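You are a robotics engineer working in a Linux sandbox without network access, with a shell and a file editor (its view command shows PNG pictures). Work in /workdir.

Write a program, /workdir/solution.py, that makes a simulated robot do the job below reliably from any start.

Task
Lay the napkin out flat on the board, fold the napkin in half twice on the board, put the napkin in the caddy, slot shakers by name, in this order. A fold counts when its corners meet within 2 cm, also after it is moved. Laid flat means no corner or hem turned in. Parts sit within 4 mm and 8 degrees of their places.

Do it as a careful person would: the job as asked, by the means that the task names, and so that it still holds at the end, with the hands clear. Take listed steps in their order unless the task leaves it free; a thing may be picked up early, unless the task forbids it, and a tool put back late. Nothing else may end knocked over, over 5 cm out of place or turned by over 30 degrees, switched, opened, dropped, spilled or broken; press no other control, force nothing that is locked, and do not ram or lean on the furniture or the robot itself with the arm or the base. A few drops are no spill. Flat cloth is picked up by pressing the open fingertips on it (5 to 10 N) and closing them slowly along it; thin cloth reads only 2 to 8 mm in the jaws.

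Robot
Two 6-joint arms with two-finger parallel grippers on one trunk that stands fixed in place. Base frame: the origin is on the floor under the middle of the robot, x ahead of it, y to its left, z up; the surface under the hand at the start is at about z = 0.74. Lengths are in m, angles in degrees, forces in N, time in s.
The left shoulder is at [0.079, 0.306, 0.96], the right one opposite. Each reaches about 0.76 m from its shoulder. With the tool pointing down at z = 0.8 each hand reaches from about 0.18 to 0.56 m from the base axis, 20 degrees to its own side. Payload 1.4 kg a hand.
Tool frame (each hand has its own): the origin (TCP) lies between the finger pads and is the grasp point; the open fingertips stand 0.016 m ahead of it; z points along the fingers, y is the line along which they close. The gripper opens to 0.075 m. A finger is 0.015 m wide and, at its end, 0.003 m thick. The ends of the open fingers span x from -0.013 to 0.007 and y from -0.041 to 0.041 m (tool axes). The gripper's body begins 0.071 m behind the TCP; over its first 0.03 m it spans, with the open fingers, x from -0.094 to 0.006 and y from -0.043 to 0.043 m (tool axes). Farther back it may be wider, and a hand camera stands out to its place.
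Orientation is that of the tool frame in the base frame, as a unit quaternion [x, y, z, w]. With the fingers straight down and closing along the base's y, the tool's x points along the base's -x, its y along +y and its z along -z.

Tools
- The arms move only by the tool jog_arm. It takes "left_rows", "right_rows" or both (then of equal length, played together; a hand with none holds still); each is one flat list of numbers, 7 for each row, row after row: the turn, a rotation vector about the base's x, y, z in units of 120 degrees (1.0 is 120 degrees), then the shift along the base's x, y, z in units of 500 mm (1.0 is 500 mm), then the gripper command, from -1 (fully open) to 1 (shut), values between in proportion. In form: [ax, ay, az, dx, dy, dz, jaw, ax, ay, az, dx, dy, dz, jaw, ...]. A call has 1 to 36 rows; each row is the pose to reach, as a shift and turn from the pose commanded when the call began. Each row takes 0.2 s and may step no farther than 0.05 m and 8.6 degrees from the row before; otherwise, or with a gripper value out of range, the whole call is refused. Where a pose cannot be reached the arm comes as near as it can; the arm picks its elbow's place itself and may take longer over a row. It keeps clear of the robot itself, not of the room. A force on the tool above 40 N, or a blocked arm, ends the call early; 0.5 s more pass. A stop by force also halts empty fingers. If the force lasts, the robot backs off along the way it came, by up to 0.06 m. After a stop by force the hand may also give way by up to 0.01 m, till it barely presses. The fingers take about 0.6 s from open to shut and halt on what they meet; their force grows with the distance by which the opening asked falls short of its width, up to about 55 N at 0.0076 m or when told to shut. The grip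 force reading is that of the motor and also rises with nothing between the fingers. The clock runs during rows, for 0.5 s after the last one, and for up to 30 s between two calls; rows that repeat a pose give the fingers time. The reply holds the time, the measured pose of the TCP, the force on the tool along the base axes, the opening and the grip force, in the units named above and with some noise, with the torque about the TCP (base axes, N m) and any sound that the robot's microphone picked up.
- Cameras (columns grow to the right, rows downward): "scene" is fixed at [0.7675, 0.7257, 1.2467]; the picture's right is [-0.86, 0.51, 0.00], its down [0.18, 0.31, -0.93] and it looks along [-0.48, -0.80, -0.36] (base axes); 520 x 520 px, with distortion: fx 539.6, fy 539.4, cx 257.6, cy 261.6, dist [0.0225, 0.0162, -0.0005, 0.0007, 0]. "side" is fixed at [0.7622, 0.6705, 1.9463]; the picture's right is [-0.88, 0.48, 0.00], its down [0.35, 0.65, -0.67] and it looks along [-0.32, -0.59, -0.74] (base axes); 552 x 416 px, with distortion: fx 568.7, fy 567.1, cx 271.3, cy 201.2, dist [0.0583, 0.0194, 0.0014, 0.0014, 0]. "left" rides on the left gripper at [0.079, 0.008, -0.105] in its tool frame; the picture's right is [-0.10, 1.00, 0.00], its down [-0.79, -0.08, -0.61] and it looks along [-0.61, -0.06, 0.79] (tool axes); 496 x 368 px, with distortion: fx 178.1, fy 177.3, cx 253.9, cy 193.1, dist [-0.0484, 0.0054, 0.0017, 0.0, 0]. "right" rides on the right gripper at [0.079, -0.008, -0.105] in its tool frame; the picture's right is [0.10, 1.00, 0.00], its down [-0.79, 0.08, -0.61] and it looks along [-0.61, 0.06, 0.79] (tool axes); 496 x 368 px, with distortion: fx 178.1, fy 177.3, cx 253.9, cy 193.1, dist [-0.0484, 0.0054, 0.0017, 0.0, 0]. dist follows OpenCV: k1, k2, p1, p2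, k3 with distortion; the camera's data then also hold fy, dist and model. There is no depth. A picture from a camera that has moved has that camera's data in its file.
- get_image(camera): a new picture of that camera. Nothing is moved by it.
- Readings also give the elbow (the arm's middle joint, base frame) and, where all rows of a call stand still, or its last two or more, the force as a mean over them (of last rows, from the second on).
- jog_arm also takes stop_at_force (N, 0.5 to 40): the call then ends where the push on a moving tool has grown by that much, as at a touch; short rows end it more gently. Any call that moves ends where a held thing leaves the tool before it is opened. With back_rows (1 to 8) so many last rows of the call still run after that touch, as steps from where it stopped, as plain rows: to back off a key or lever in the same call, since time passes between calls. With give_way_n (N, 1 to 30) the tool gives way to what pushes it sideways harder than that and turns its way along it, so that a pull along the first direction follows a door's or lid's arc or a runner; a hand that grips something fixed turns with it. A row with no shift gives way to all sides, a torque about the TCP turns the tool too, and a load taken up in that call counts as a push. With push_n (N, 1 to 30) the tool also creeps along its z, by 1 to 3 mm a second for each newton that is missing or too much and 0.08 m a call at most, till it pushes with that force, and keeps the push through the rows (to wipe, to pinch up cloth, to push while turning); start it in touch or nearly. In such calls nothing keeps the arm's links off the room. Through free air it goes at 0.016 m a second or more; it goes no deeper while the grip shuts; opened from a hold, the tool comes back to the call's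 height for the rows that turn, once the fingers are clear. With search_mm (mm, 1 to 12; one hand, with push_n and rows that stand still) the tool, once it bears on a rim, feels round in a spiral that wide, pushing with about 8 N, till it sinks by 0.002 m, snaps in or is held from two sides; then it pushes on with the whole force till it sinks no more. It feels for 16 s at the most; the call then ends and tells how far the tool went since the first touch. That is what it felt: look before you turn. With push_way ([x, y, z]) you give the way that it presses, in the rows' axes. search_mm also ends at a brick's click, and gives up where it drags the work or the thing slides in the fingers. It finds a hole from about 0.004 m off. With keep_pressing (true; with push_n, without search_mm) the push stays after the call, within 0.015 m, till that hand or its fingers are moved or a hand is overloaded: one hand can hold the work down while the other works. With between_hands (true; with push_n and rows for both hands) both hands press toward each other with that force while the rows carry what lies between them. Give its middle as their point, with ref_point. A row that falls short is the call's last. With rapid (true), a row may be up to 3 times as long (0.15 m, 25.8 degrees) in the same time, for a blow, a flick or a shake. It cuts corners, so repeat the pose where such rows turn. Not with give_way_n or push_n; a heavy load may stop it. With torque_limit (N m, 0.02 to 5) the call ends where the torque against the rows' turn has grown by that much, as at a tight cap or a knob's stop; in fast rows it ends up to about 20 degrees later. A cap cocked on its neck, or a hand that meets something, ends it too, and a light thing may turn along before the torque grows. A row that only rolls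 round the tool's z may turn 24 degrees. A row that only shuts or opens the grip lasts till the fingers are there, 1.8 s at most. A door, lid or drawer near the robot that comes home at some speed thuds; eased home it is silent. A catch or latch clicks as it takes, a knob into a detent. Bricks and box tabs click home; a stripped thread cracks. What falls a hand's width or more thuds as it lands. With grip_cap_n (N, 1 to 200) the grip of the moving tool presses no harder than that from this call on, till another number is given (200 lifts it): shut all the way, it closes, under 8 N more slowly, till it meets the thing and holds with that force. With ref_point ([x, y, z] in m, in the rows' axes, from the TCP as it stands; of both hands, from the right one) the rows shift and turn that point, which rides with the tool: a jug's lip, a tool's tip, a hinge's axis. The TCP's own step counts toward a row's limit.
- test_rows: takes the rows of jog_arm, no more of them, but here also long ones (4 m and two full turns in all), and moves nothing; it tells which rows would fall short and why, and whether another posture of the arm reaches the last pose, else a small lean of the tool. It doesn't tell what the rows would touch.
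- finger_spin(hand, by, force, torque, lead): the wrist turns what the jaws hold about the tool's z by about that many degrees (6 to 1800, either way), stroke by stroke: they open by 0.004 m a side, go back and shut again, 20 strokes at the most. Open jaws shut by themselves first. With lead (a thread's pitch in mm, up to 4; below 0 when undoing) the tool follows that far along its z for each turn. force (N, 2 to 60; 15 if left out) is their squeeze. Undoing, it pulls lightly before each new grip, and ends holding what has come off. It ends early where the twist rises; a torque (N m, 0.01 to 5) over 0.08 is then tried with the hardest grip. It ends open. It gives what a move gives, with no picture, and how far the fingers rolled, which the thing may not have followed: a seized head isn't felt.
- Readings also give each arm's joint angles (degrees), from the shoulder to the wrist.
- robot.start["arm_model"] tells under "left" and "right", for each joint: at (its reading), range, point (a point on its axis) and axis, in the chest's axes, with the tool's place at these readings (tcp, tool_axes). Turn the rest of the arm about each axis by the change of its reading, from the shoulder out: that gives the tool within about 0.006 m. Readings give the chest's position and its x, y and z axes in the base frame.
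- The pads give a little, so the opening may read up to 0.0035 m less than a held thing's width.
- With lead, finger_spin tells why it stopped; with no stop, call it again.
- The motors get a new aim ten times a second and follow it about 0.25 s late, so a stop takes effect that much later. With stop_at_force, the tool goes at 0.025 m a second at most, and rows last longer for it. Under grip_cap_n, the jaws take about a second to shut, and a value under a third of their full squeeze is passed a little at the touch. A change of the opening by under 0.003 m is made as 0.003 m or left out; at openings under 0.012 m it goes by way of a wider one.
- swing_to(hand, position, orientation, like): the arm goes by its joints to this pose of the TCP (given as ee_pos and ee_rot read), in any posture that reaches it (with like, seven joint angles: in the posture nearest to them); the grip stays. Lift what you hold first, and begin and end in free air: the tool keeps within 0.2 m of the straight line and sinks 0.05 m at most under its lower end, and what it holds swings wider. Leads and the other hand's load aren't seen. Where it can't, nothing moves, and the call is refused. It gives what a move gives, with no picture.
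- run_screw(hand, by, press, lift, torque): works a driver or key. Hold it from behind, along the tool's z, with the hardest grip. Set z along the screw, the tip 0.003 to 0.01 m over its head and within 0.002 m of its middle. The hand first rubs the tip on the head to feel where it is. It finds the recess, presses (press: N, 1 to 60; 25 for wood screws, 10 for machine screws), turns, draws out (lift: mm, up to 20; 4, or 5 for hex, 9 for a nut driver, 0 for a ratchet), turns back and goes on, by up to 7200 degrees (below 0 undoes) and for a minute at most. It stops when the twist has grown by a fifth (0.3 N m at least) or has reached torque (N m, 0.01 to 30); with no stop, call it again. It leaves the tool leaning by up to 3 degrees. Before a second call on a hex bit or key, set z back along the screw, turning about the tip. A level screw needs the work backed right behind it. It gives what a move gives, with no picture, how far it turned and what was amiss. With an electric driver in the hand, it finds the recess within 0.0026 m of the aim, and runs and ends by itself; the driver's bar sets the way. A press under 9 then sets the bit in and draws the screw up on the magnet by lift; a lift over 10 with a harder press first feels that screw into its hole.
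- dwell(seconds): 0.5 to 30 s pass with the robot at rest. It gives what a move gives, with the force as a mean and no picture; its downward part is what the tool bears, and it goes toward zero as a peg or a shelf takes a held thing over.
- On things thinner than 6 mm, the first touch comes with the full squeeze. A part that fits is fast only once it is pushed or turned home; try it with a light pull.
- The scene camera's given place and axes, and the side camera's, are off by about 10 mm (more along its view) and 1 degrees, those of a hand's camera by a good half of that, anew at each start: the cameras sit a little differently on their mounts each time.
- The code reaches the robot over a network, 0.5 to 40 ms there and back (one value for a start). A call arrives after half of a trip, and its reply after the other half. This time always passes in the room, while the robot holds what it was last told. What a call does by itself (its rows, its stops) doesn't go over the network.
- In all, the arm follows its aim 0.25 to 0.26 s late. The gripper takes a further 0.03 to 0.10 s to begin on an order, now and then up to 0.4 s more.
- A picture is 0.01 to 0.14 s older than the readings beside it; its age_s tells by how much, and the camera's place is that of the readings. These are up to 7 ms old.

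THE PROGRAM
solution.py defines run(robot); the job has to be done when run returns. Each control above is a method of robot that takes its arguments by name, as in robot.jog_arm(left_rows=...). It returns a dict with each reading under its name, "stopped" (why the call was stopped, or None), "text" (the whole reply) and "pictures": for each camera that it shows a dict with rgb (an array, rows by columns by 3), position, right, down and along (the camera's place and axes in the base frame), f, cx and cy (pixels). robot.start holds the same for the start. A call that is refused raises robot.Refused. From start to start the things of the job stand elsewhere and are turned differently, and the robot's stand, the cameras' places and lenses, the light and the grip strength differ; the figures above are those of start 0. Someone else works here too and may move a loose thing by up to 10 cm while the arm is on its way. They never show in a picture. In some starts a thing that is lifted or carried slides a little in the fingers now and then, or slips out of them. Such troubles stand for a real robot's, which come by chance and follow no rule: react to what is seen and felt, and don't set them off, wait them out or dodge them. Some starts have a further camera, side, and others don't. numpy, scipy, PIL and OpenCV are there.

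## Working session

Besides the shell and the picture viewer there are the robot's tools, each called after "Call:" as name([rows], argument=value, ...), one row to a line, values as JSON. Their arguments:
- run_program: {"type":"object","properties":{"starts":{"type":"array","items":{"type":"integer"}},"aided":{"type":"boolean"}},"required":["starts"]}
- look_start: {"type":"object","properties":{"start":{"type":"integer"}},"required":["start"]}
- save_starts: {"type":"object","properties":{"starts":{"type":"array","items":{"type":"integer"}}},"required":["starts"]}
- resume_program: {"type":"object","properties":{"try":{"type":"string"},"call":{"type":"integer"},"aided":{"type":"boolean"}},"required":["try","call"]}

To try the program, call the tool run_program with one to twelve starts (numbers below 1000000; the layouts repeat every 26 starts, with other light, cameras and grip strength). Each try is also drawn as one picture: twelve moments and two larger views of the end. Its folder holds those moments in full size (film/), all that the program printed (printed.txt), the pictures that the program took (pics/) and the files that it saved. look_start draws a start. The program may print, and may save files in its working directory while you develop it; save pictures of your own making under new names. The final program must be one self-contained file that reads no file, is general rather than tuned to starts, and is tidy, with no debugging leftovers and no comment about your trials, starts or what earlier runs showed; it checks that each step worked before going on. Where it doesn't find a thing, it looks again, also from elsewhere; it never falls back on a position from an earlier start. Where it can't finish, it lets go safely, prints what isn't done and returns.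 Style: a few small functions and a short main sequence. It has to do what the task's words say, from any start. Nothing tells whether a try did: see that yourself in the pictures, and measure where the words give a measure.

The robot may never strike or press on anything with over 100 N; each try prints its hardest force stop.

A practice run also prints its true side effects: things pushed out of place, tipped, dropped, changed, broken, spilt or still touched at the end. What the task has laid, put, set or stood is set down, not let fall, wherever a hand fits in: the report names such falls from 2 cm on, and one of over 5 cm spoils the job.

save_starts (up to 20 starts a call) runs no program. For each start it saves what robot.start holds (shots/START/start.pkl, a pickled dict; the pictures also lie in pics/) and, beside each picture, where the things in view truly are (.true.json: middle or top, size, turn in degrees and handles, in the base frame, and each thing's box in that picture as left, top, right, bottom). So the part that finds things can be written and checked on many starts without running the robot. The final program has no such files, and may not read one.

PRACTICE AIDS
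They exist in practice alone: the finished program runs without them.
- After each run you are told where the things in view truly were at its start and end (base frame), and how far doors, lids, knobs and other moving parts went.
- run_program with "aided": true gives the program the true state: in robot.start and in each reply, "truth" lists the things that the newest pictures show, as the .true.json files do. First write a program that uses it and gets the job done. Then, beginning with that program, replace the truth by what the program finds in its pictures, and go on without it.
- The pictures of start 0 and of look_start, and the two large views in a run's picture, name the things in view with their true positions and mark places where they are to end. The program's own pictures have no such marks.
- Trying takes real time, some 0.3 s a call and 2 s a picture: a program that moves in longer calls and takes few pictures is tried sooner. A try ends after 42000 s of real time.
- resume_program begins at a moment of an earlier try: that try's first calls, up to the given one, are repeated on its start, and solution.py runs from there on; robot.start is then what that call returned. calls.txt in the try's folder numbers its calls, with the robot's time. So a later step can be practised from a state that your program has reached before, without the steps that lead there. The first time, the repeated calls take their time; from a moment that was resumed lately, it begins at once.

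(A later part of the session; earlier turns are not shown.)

```bash
cd /workdir && cat build.sh && wc -l parts/*.py && cat parts/10_geometry.py parts/40_rig.py
```

```text
#!/bin/bash
# usage: build.sh [experiment file]; without one, builds the plain program
cd /workdir
if [ -n "$1" ]; then cat parts/*.py dev/debug.py "$@" > solution.py; else cat parts/*.py > solution.py; fi
python3 -m py_compile solution.py && wc -l solution.py
  139 parts/10_geometry.py
  213 parts/20_view.py
   96 parts/30_world.py
  235 parts/40_rig.py
  103 parts/50_napkin_sight.py
  234 parts/60_cloth.py
  123 parts/70_shaker_sight.py
  176 parts/80_shakers.py
 1319 total
"""Lay a napkin flat, fold it twice, put it in the caddy and slot the shakers by name."""
import cv2
import numpy as np
from scipy import ndimage
from scipy.optimize import linear_sum_assignment
from scipy.spatial.transform import Rotation

HANDS = ("left", "right")
AHEAD, LEFT, UP = np.eye(3)
TABLE_Z = 0.74
BOARD_SIZE = np.array([0.38, 0.40, 0.022])
CADDY_SIZE = np.array([0.33, 0.26, 0.03])
COMPARTMENT_MIDDLE = np.array([-0.036, 0.0, 0.006])
NAPKIN_SIDE = 0.318
CORNER_SIGNS = np.array([[1, 1, 0], [-1, 1, 0], [-1, -1, 0], [1, -1, 0]])      # anticlockwise from the far left
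BOARD_Z = TABLE_Z + BOARD_SIZE[2]
CLEAR_Z = 0.88                                     # fingertips at this height pass over everything
PLATFORM_EDGE = np.array([0.165, 0.0, 0.875])      # the upper front edge of the robot's own platform
FULL_OPENING = 0.075
TIP = np.array([0.0, 0.0, 0.016])                  # between the fingertips, in tool axes
FINGER_POINT = np.array([0.004, 0.039, 0.016])     # the point of an open finger that its camera sees
CAMERA_PLACE = np.array([0.079, 0.0, -0.105])


class Unfinished(Exception):
    """A step could not be done."""


# ---------------------------------------------------------------- geometry

def unit(v):
    v = np.asarray(v, float)
    return v / (np.linalg.norm(v, axis=-1, keepdims=True) + 1e-12)


def at_height(xy, z):
    return np.array([xy[0], xy[1], z])


def turn(rotvec):
    return cv2.Rodrigues(np.asarray(rotvec, float))[0]


def rotvec_of(R):
    return Rotation.from_matrix(R).as_rotvec()


def direction(degrees):
    return np.array([np.cos(np.radians(degrees)), np.sin(np.radians(degrees)), 0.0])


def heading_of(v):
    return np.degrees(np.arctan2(v[1], v[0]))


def wrap(degrees, period=360):
    return (degrees + period / 2) % period - period / 2


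def pose(position, R=None):
    T = np.eye(4)
    T[:3, 3] = position
    if R is not None:
        T[:3, :3] = R
    return T


def apply(T, points):
    return np.asarray(points, float) @ T[:3, :3].T + T[:3, 3]


def shifted(T, step):
    return pose(T[:3, 3] + step, T[:3, :3])


def nudged(T, twist):
    return pose(T[:3, 3] + twist[:3], turn(twist[3:]) @ T[:3, :3])


def leaned(T, rotvec):
    """The tool turned about its fingertips."""
    R = turn(rotvec) @ T[:3, :3]
    return pose(apply(T, TIP) - R @ TIP, R)


def tool_pose(point, heading, tilt=0.0, held=TIP):
    """The tool with its point `held` at `point`, its fingers leaning by `tilt` toward `heading`."""
    R = turn(np.radians(heading) * UP) @ turn([0, -np.radians(tilt), 0]) @ np.diag([-1.0, 1.0, -1.0])
    return pose(point - R @ held, R)


class Arm:
    """The kinematics of one arm, with the errors by which it differs from its readings."""

    JOINTS = [0, 1, 3, 4, 5, 6]
    # Spread of: joint offsets, sag of three joints, shift and lean of the base, shift and turn of the camera.
    ERROR_SPREAD = np.r_[np.radians([1, 1, 1, 2, 2, 2.5]), [0.02, 0.02, 0.05], [0.006] * 3, [0.008, 0.015],
                         [0.006, 0.006, 0.015], [0.012] * 3]

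    def __init__(self, model, chest):
        self.home = np.radians(model["at"])[self.JOINTS]
        self.limits = np.radians(model["range"])[self.JOINTS]
        self.limits[2, 0] = np.radians(33)          # a straighter elbow makes the arm unsteady
        self.points = np.array(model["point"])[self.JOINTS] + chest
        self.axes = unit(np.array(model["axis"])[self.JOINTS])
        self.tool = pose(np.add(model["tcp"], chest), Rotation.from_matrix(np.transpose(model["tool_axes"])).as_matrix())
        self.base = self.points[0]

    def chain(self, q):
        T, points, axes = np.eye(4), [], []
        for point, axis, angle in zip(self.points, self.axes, q - self.home):
            points.append(apply(T, point))
            axes.append(T[:3, :3] @ axis)
            R = turn(axis * angle)
            T = T @ pose(point - R @ point, R)
        return T @ self.tool, np.array(points), np.array(axes)

    def correction(self, q, errors):
        """The transform from the tool's pose as read to its true pose."""
        read, points, axes = self.chain(q)
        lever = ((points[5] + 0.05 * read[:3, 2] - points[1:4]) * np.cross(axes[1:4], UP)).sum(1)
        true = self.chain(q + errors[:6] + np.r_[0, errors[6:9] * lever, 0, 0])[0]
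        R = turn([errors[12], errors[13], 0])
        return pose(self.base - R @ self.base + errors[9:12], R) @ true @ np.linalg.inv(read)

    def solve(self, target, margin=0.03):
        """Joint angles for a pose, and by how far (m) they miss it."""
        offset = target[:3, 3] - self.base
        q = np.array([np.arctan2(offset[1], offset[0]) * self.axes[0, 2], 0.4, 1.4, 1.0, 1.57, 0.0])
        for _ in range(30):
            T, points, axes = self.chain(q)
            error = np.r_[target[:3, 3] - T[:3, 3], 0.2 * rotvec_of(target[:3, :3] @ T[:3, :3].T)]
            jacobian = np.vstack([np.cross(axes, T[:3, 3] - points).T, 0.2 * axes.T])
            step = np.linalg.solve(jacobian.T @ jacobian + 2e-4 * np.eye(6), jacobian.T @ error)
            moved = np.clip(q + step * min(1, 0.6 / (np.abs(step).max() + 1e-9)), *(self.limits + [margin, -margin]).T)
            if np.abs(moved - q).max() < 1e-3:
                break
            q = moved
        return q, np.linalg.norm(error)


# ---------------------------------------------------------------- moving and looking

def between(A, B, share):
    step = rotvec_of(B[:3, :3] @ A[:3, :3].T)
    return nudged(A, share * np.r_[B[:3, 3] - A[:3, 3], step])


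def other(hand):
    return HANDS[hand == "left"]


def side_of(hand):
    return 1 if hand == "left" else -1


class Rig:
    """The robot, commanded and read in true poses."""

    def __init__(self, robot):
        self.robot, self.reading = robot, robot.start
        self.world = World(robot.start)
        self.openings = {hand: robot.start[hand + "_finger_gap"] for hand in HANDS}
        self.loads = {}                             # points round what a hand holds, in its tool axes
        self.whites = {name: white_of(View(picture)) for name, picture in robot.start["pictures"].items()}

    def joints(self, hand):
        return np.radians(self.reading[hand + "_joint angles"])[Arm.JOINTS]

    def read_pose(self, hand):
        return pose(self.reading[hand + "_ee_pos"], Rotation.from_quat(self.reading[hand + "_ee_rot"]).as_matrix())

    def tool(self, hand):
        return self.world.correction(hand, self.joints(hand)) @ self.read_pose(hand)

    def tip(self, hand):
        return apply(self.tool(hand), TIP)

    def gap(self, hand):
        return self.reading[hand + "_finger_gap"]

    def bearing(self, hand, point):
        return heading_of(np.subtract(point[:2], self.world.arms[hand].base[:2]))

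    def distance(self, hand, point):
        return np.linalg.norm(np.subtract(point[:2], self.world.arms[hand].base[:2]))

    def as_read(self, hand, target):
        """The reading that belongs to a true pose."""
        return np.linalg.inv(self.world.correction(hand, self.world.arms[hand].solve(target)[0])) @ target

    def reaches(self, hand, target):
        return self.world.arms[hand].solve(self.as_read(hand, target), 0.06)[1] < 0.001

    def eased(self, hand, target):
        """The pose, leaned about the fingertips by as little as brings it within reach and clear of the arm's base."""
        tip = apply(target, TIP)
        outward = direction(self.bearing(hand, tip))
        axis, crowding = np.cross(outward, UP), min((0.21 - self.distance(hand, tip)) / 0.05, 1)
        if crowding > 0 and tip[2] < 0.92:
            return leaned(target, -axis * max(np.radians(24) * crowding + np.arcsin(target[:3, 2] @ outward), 0))
        poses = (leaned(target, axis * lean) for lean in np.radians(np.arange(0, 85, 3)))
        return next((T for T in poses if self.reaches(hand, T)), target)

    def allows(self, hand, target):
        """Whether the hand can take this pose without leaning."""
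        return self.reaches(hand, target) and np.allclose(self.eased(hand, target), target)

    def jog(self, steps, **options):
        """Plays rows of (shift and turn, opening) for each hand; returns why they ended early, if they did."""
        rows = {}
        for hand, hand_steps in steps.items():
            rows[hand + "_rows"] = [float(value) for twist, opening in hand_steps for value in
                                    (*np.degrees(twist[3:]) / 120, *twist[:3] / 0.5, 1 - 2 * min(opening / FULL_OPENING, 1))]
            self.openings[hand] = hand_steps[-1][1]
        self.reading = self.robot.jog_arm(**rows, **options)
        return self.reading["stopped"]

    def go(self, paths, speed=0.2, **options):
        """Moves the hands together through their poses; returns why the move was stopped, if it was."""
        paths = {hand: [self.read_pose(hand)] + [self.as_read(hand, self.eased(hand, T))
                                                 for T in np.reshape(path, (-1, 4, 4))] for hand, path in paths.items()}
        poses = {hand: [] for hand in paths}
        for k in range(1, len(next(iter(paths.values())))):
            legs = {hand: path[k - 1:k + 1] for hand, path in paths.items()}
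            count = max(max(np.linalg.norm((B - A)[:3, 3]) / (0.2 * speed),
                            np.linalg.norm(rotvec_of(B[:3, :3] @ A[:3, :3].T)) / 0.135) for A, B in legs.values())
            for hand, (A, B) in legs.items():
                poses[hand] += [between(A, B, share) for share in np.linspace(0, 1, int(count) + 2)[1:]]
        origins = {hand: path[0] for hand, path in paths.items()}
        while next(iter(poses.values())):
            steps = {}
            for hand, A in origins.items():
                part, poses[hand] = poses[hand][:36], poses[hand][36:]
                steps[hand] = [(np.r_[(T - A)[:3, 3], rotvec_of(T[:3, :3] @ A[:3, :3].T)], self.openings[hand])
                               for T in part]
                origins[hand] = part[-1]
            if self.jog(steps, **options):
                return self.reading["stopped"]
            if "out of reach" in self.reading["text"] and any(
                    np.linalg.norm((self.read_pose(hand) - T)[:3, 3]) > 0.02 for hand, T in origins.items()):
                return "out of reach"
        return None

    def have_room(self, targets):
        """Whether the arms, from where they are, get to these poses without meeting the robot or each other."""
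        rows = {}
        for hand, T in targets.items():
            A, B = self.read_pose(hand), self.as_read(hand, T)
            rows[hand + "_rows"] = [*np.degrees(rotvec_of(B[:3, :3] @ A[:3, :3].T)) / 120, *(B - A)[:3, 3] / 0.5, 0.0]
        return "would meet" not in self.robot.test_rows(**rows)["text"]

    def settle(self, targets, tolerance=0.0015, tries=3):
        """Takes out what the joints' friction leaves of a move."""
        for _ in range(tries):
            off = {hand: T for hand, T in targets.items() if np.linalg.norm((self.tool(hand) - T)[:3, 3]) > tolerance}
            if not off or self.go(off):
                break

    def grip(self, openings, rows=1, wait=0, **options):
        """Changes the openings evenly over so many rows, with the hands at rest."""
        steps = {hand: [(np.zeros(6), value) for value in
                        np.r_[[self.openings[hand]] * wait, np.linspace(self.openings[hand], opening, rows + 1)[1:]]]
                 for hand, opening in openings.items()}
        return self.jog(steps, **options)

    def rise(self, hands, height, speed=0.15):
        """Lifts the fingertips of these hands straight up to this height."""
        low = {hand: height - self.tip(hand)[2] for hand in hands if self.tip(hand)[2] < height - 0.005}
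        return low and self.go({hand: shifted(self.tool(hand), step * UP) for hand, step in low.items()}, speed)

    def rest_pose(self, hand):
        heading = 45 * side_of(hand)
        return tool_pose(at_height(self.world.arms[hand].base + 0.3 * direction(heading), 0.97), heading)

    def travel(self, targets, height=CLEAR_Z):
        """Takes hands to their poses above all that stands on the table; a hand without one makes way."""
        self.rise(HANDS, height)
        paths = {}
        for hand in HANDS:
            T = targets.get(hand, self.rest_pose(hand))
            above = self.eased(hand, shifted(T, max(height - apply(T, TIP)[2], 0) * UP))
            paths[hand] = [self.halfway(hand, above), above, T]
        return self.go(paths)

    def halfway(self, hand, target):
        """The pose halfway to the target, with the wrist turned the way that its joints allow."""
        arm = self.world.arms[hand]
        R = arm.chain((self.joints(hand) + arm.solve(target)[0]) / 2)[0][:3, :3]
        return pose((self.tip(hand) + apply(target, TIP)) / 2 - R @ TIP, R)

    def nearer(self, point):
        return min(HANDS, key=lambda hand: self.distance(hand, point))

    def view_of(self, name, picture):
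        view = View(picture)
        view.rgb /= self.whites[name]
        return view

    def picture(self, hand, margin):
        """A picture from a hand's camera, posed as far as the arm's errors are known."""
        view = self.view_of(hand, self.robot.get_image(camera=hand)["pictures"][hand])
        view.given_pose, view.tool_in_camera = view.pose, np.linalg.inv(view.pose) @ self.read_pose(hand)
        view.pose = view.pose @ self.world.mount(hand)
        view.hide_gripper(self.read_pose(hand), self.gap(hand), margin)
        if hand in self.loads:
            view.hide(apply(self.read_pose(hand), self.loads[hand]), 8)
        view.pose = self.world.correction(hand, self.joints(hand)) @ view.pose
        return view

    def look(self, hand, rough=False):
        """A picture from a hand's camera, with its true pose."""
        view = self.picture(hand, 10 if rough else 3)
        view.edge_counts = self.world.register(hand, view, self.joints(hand), rough)
        view.tool = view.pose @ np.linalg.inv(self.world.mount(hand)) @ view.tool_in_camera
        return view

    def viewing_pose(self, hand, point, height, heading):
        """A pose from which the hand's camera sees the point well clear of the fingers."""
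        for tilt in range(0, 50, 5):
            for z in (height, height - 0.03):
                T = tool_pose(at_height(point, z), heading, tilt, held=np.zeros(3))
                ray, camera = T[:3, :3] @ unit([-0.25, 0, 0.97]), apply(T, CAMERA_PLACE)
                T = shifted(T, point - camera - ray * (point[2] - camera[2]) / ray[2])
                T = shifted(T, max(PLATFORM_EDGE[0] + 0.02 - apply(T, CAMERA_PLACE)[0], 0) * AHEAD)
                if self.reaches(hand, T):
                    return T
        return T

    def look_at(self, hand, point, height, heading, rough=False):
        self.travel({hand: self.viewing_pose(hand, point, height, heading)})
        return self.look(hand, rough)


def board_top(rig):
    return shifted(rig.world.frame("board"), BOARD_SIZE[2] * UP)


def compartment(rig):
    return rig.world.frame("caddy") @ pose(COMPARTMENT_MIDDLE)


def place_roughly(rig, views):
    """Finds the board under the napkin and the caddy beside it; returns whether both were found."""
    napkin = find_checks(views)
    board = None if napkin is None else find_rectangle(views, is_board, BOARD_SIZE, napkin, 0.15)
    caddy = None if board is None else find_rectangle(views, is_caddy, CADDY_SIZE, board, 0.55)
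    if caddy is not None:
        rig.world.reset("board", board)
        rig.world.reset("caddy", caddy)
    return caddy is not None


def survey(rig):
    """Finds board and caddy, and calibrates both arms on them."""
    views = [rig.view_of(name, picture) for name, picture in rig.robot.start["pictures"].items()]
    for aim in ((0.42, 0.2), (0.42, -0.2), (0.42, 0.45), (0.42, -0.5), None):
        if place_roughly(rig, views):
            break
        if aim is None:
            raise Unfinished("board and caddy are not to be seen")
        hand = rig.nearer(aim)
        rig.travel({hand: rig.viewing_pose(hand, at_height(aim, BOARD_Z), 1.0, 0)})
        views.append(rig.picture(hand, 10))
    first = rig.nearer(board_top(rig)[:3, 3])
    for hand in (first, other(first)):
        middle = board_top(rig)[:3, 3]
        bearing = rig.bearing(hand, middle)
        rig.travel({hand: rig.viewing_pose(hand, middle, 1.0, 0.7 * bearing)})
        if hand == first:
            place_roughly(rig, [rig.picture(hand, 10)] + views[:1])
        seen = [rig.look(hand, rough=True), rig.look_at(hand, middle, 0.93, bearing / 2 - 35, rough=True)]
        rig.world.register_fingers(hand, seen[0], np.max([view.rgb.max(2) for view in seen], axis=0))
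        rig.look_at(hand, middle, 0.95, bearing / 2 + 35)
```

```bash
cd /workdir && cat parts/60_cloth.py
```

```text
# ---------------------------------------------------------------- handling the napkin

def pressing(newtons):
    return {"push_n": newtons, "push_way": [0, 0, -1]}


class Pinch:
    """Two places for the open fingertips; `share` is how much of the way between them the first finger goes."""

    def __init__(self, first, second, facing, share=0.5):
        self.first, self.least_tilt = first, 0
        self.middle, self.across = (first + second) / 2, unit((second - first) * [1, 1, 0])
        self.bite, self.slope = np.linalg.norm(second - first), np.arcsin(unit(second - first)[2])
        self.heading = facing + wrap(heading_of(self.across) + 90 - facing, 180)
        self.drift = (share - 0.5) * self.across

    def pose(self, rig, hand):
        """The most upright pose for this pinch that the arm reaches."""
        poses = [leaned(tool_pose(self.middle, self.heading, tilt), self.slope * np.cross(self.across, UP))
                 for tilt in range(self.least_tilt, 48, 3)]
        return next((T for T in poses if rig.reaches(hand, T) and rig.reaches(hand, shifted(T, 0.04 * UP))), poses[-1])

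    def rows(self, openings):
        """Rows in which the jaws go through these openings while the fingers keep to their shares."""
        return [(np.r_[self.drift * (openings[0] - opening), 0, 0, 0], opening) for opening in openings[1:]]


def hem_pinch(hem, outward, depth, facing, slope=0.004):
    """One finger holds the cloth down; the other, on the bare board, pushes all layers of the hem up to it."""
    return Pinch(hem - depth * outward + slope * UP, hem + 0.012 * outward, facing, share=0)


def pick_up(rig, pinches):
    """Presses the fingertips on the cloth and closes them; returns whether every hand holds some."""
    board = board_top(rig)
    poses = {hand: pinch.pose(rig, hand) for hand, pinch in pinches.items()}
    rig.openings.update({hand: pinch.bite for hand, pinch in pinches.items()})
    if rig.travel({hand: shifted(T, 0.05 * UP) for hand, T in poses.items()}):
        return False
    views = [rig.look(hand) for hand in pinches]
    above = {hand: shifted(board_top(rig) @ np.linalg.inv(board) @ T, 0.013 * UP) for hand, T in poses.items()}
    if rig.go(above, 0.1):
        return False
    rig.settle(above)
    rig.grip({hand: pinch.bite for hand, pinch in pinches.items()}, rows=7, **pressing(7))
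    steps = np.r_[np.linspace(1, 0, int(max(pinch.bite for pinch in pinches.values()) / 0.0042) + 1), 0, 0, 0]
    if rig.jog({hand: pinch.rows(pinch.bite * steps) for hand, pinch in pinches.items()}, **pressing(7)):
        rig.grip(dict.fromkeys(pinches, 0.0), rows=3)
    rig.rise(pinches, BOARD_Z + 0.024, 0.05)
    return holds_cloth(rig, pinches)


def holds_cloth(rig, hands):
    return all(0.0006 < rig.gap(hand) < 0.01 for hand in hands)


def let_go(rig, pinches, height=CLEAR_Z):
    """Brings what the hands still hold down to the board, opens the jaws the way they closed and lifts them away."""
    high = [hand for hand in pinches if holds_cloth(rig, [hand]) and rig.tip(hand)[2] > BOARD_Z + 0.02]
    if high:
        rig.go({hand: tool_pose(onto_board(rig, rig.tip(hand), 0.03) + 0.012 * UP, pinches[hand].heading) for hand in high}, 0.1)
    shut = {hand: pinch for hand, pinch in pinches.items() if rig.openings[hand] == 0}
    if shut:
        rig.jog({hand: pinch.rows(np.r_[0, np.linspace(0.013, pinch.bite, 5), pinch.bite]) for hand, pinch in shut.items()})
    rig.rise(pinches, height, 0.1)


def onto_board(rig, point, margin):
    """The nearest point of the board's top that keeps this margin to its edges."""
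    board, play = board_top(rig), BOARD_SIZE[:2] / 2 - margin
    return apply(board, [*np.clip(apply(np.linalg.inv(board), at_height(point, BOARD_Z))[:2], -play, play), 0])


def all_on_board(rig, points, margin):
    return all(np.linalg.norm(onto_board(rig, point, margin) - point) < 1e-4 for point in points)


def place_on_board(rig, size, wished):
    """The frame of the place nearest to `wished` where a cloth of this size lies well on the board."""
    return pose(onto_board(rig, wished, np.divide(size, 2) + 0.016), board_top(rig)[:3, :3])


def stroke(rig, start, end):
    """Presses the shut fingertips on the cloth and slides it over the board."""
    hand = min(HANDS, key=lambda hand: max(rig.distance(hand, start), rig.distance(hand, end)))
    far = max(start, end, key=lambda point: rig.distance(hand, point))
    heading = 0 if rig.distance(hand, far) < 0.58 else rig.bearing(hand, far) - 90 * side_of(hand)
    above = {hand: shifted(rig.eased(hand, tool_pose(far + 0.015 * UP, heading)), start - far)}
    rig.openings[hand] = 0.0
    if not rig.travel(above):
        rig.settle(above, 0.002)
        rig.grip({hand: 0.0}, rows=8, **pressing(5))
        for share in (1, 0.7):
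            if rig.go({hand: shifted(rig.tool(hand), share * (end - rig.tip(hand)) * [1, 1, 0])}, 0.06, **pressing(3)):
                break
    rig.rise([hand], BOARD_Z + 0.03, 0.08)


def draw_corners_out(rig, napkin):
    """Draws each corner that needs it to its place on the board, the farthest first; returns the napkin as it then lies."""
    waiting = np.ones(4)
    for _ in range(4):
        place = place_on_board(rig, NAPKIN_SIDE + 0.01, (0.42, 0))
        local = apply(np.linalg.inv(place), napkin.corners) * CORNER_SIGNS
        missing = waiting * np.linalg.norm(np.maximum(NAPKIN_SIDE / 2 - local[:, :2], 0), axis=1)
        k = missing.argmax()
        if missing[k] < 0.009:
            break
        start = onto_board(rig, napkin.corners[k] + 0.016 * napkin.inward(k), 0.008)
        stroke(rig, start, apply(place, CORNER_SIGNS[k] * (NAPKIN_SIDE / 2 - 0.01)))
        napkin, waiting[k] = see_napkin(rig), 0
    return napkin


def unroll_corner(rig, napkin, k):
    """Slides the cloth inward from beside a corner, so that what is tucked under there rolls out."""
    hems = [unit(napkin.corners[(k + step) % 4] - napkin.corners[k]) for step in (1, -1)]
    way = unit((napkin.shortfalls()[[k, k - 1]] + 0.015) @ hems)
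    start = napkin.corners[k] + 0.035 * (hems[0] + hems[1]) + 0.02 * way
    stroke(rig, start, start + 0.09 * way)


def lay_flat(rig):
    """Spreads the napkin by its corners till it lies flat; returns it as it lies."""
    napkin, unrolled = see_napkin(rig), np.zeros(4)
    for attempt in range(10):
        napkin = draw_corners_out(rig, napkin)
        if napkin.is_flat() and all_on_board(rig, napkin.corners, 0.006):
            return napkin
        if napkin.area > 0.8 or attempt > 1:
            k = np.argmax(napkin.flaws() - 0.02 * unrolled)
            unroll_corner(rig, napkin, k)
            napkin, unrolled[k] = see_napkin(rig), unrolled[k] + 1
    raise Unfinished("the napkin does not lie flat")


# ---------------------------------------------------------------- folding

HEM_X = 0.255                                      # a hem nearer to the robot than this is hard to pinch


def push_away(rig, napkin):
    """Slides the flat napkin till both hands have room at its near hem; returns it as it lies."""
    for _ in range(3):
        short = HEM_X - napkin.corners[1:3, 0].min()
        if short < 0.01:
            break
        start = onto_board(rig, napkin.side_middle(3) - 0.07 * AHEAD, short + 0.03)
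        stroke(rig, start, start + (short + 0.01) * AHEAD)
        napkin = see_napkin(rig)
    return napkin


def hem_frame(corners):
    """The frame of a near hem, from its left and right corner."""
    left, right = corners["left"], corners["right"]
    return pose((left + right) / 2, turn(np.radians(heading_of(left - right) - 90) * UP))


def corner_pinch(hand, corner, hem):
    """The weave gives differently at the near corners: the left is pushed in along its diagonal, the right pleated."""
    side = side_of(hand)
    inward, across = (hem[:3, :3] @ direction(angle * side) for angle in (-45, 45))
    if hand == "left":
        return hem_pinch(corner, -inward, 0.027, 45, 0)
    middle = corner + PAR["inset"] * inward
    return Pinch(middle - PAR["bite"] / 2 * across, middle + PAR["bite"] / 2 * across, 45)


def near_corners(napkin):
    return {hand: napkin.farthest(direction(135 * side_of(hand))) for hand in HANDS}


def drape(rig, grips):
    """Lets the cloth hang from the hands, lays its lower half on the board and brings the held hem half way back."""
    place = place_on_board(rig, (0.04, NAPKIN_SIDE + 0.01), (0.32, 0))[:3, 3] + [0.025, 0.03, 0]
    steps = [(-0.09, 0.335), (-0.065, 0.3), (0.005, 0.255), (0.13, 0.14), (0.09, 0.115)]
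    paths = {hand: [shifted(rig.tool(hand), [0.04, 0, 0.15])] +
             [shifted(T, place + [x, side_of(hand) * NAPKIN_SIDE / 2, z]) for x, z in steps] for hand, T in grips.items()}
    return not rig.go(paths, 0.1) and holds_cloth(rig, HANDS)


def lay_on_lower_corners(rig, grips, pinches):
    """Lowers the held corners onto the ones on the board and lets go of one after the other, so the hem is never taut."""
    def over(hand, x, slack, z):
        return pose(below[hand], hem_frame(below)[:3, :3]) @ shifted(grips[hand], [x, -side_of(hand) * slack, z])

    below = near_corners(napkin_on_board(rig, [rig.look(hand) for hand in HANDS]))
    rig.go({hand: [over(hand, 0.06, 0.002, 0.095), over(hand, 0.03, 0.002, 0.07)] for hand in HANDS}, 0.06)
    for hand in HANDS:
        seen = napkin_on_board(rig, [rig.look(hand)])
        if seen and np.linalg.norm(near_corners(seen)[hand] - below[hand]) < 0.02:
            below[hand] = near_corners(seen)[hand]
    first = PAR["first"]
    rig.go({hand: over(hand, 0.008, 0.012 * (hand != first), 0.03) for hand in HANDS}, 0.06)
    for hand in (first, other(first)):
        target = {hand: over(hand, *PAR[hand])}
        rig.go(target, 0.05)
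        rig.settle(target); probe("placed" + hand[0])
        let_go(rig, {hand: pinches[hand]}, BOARD_Z + 0.04)


def fold_by_corners(rig, napkin):
    """Lifts the napkin by its near corners and folds it; returns whether it was picked up."""
    corners = {"left": napkin.corners[1], "right": napkin.corners[2]}
    hem = hem_frame(corners)
    pinches = {hand: corner_pinch(hand, corner, hem) for hand, corner in corners.items()}
    held = pick_up(rig, pinches)
    if held:
        grips = {}
        for hand, pinch in pinches.items():
            inset = (pinch.middle + pinch.drift * pinch.bite - corners[hand]) @ hem[:3, :3] * [1, 1, 0]
            R = hem[:3, :3].T @ rig.tool(hand)[:3, :3]
            grips[hand] = pose(inset - R @ TIP, R)
        if drape(rig, grips):
            lay_on_lower_corners(rig, grips, pinches)
    let_go(rig, pinches)
    return held


def draw_into_caddy(rig, napkin):
    """Draws the folded napkin by its closed corner over the rim of the caddy, low, so that it keeps its folds."""
    corner = napkin.farthest(direction(-45))
    path = apply(compartment(rig), PAR["carry"])
    hand = min(HANDS, key=lambda hand: max(rig.distance(hand, corner), rig.distance(hand, path[-1])))
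    pinch = hem_pinch(corner, unit(corner - napkin.middle), 0.035, 45)
    if pick_up(rig, {hand: pinch}):
        rig.go({hand: [tool_pose(at_height(rig.tip(hand), 0.79), pinch.heading)] +
                [tool_pose(point, heading) for point, heading in zip(path, (20, 35, 45))]}, 0.08)
        probe("carried")
    rig.grip({hand: 0.04}, rows=4)
    rig.rise([hand], CLEAR_Z, 0.1)
```

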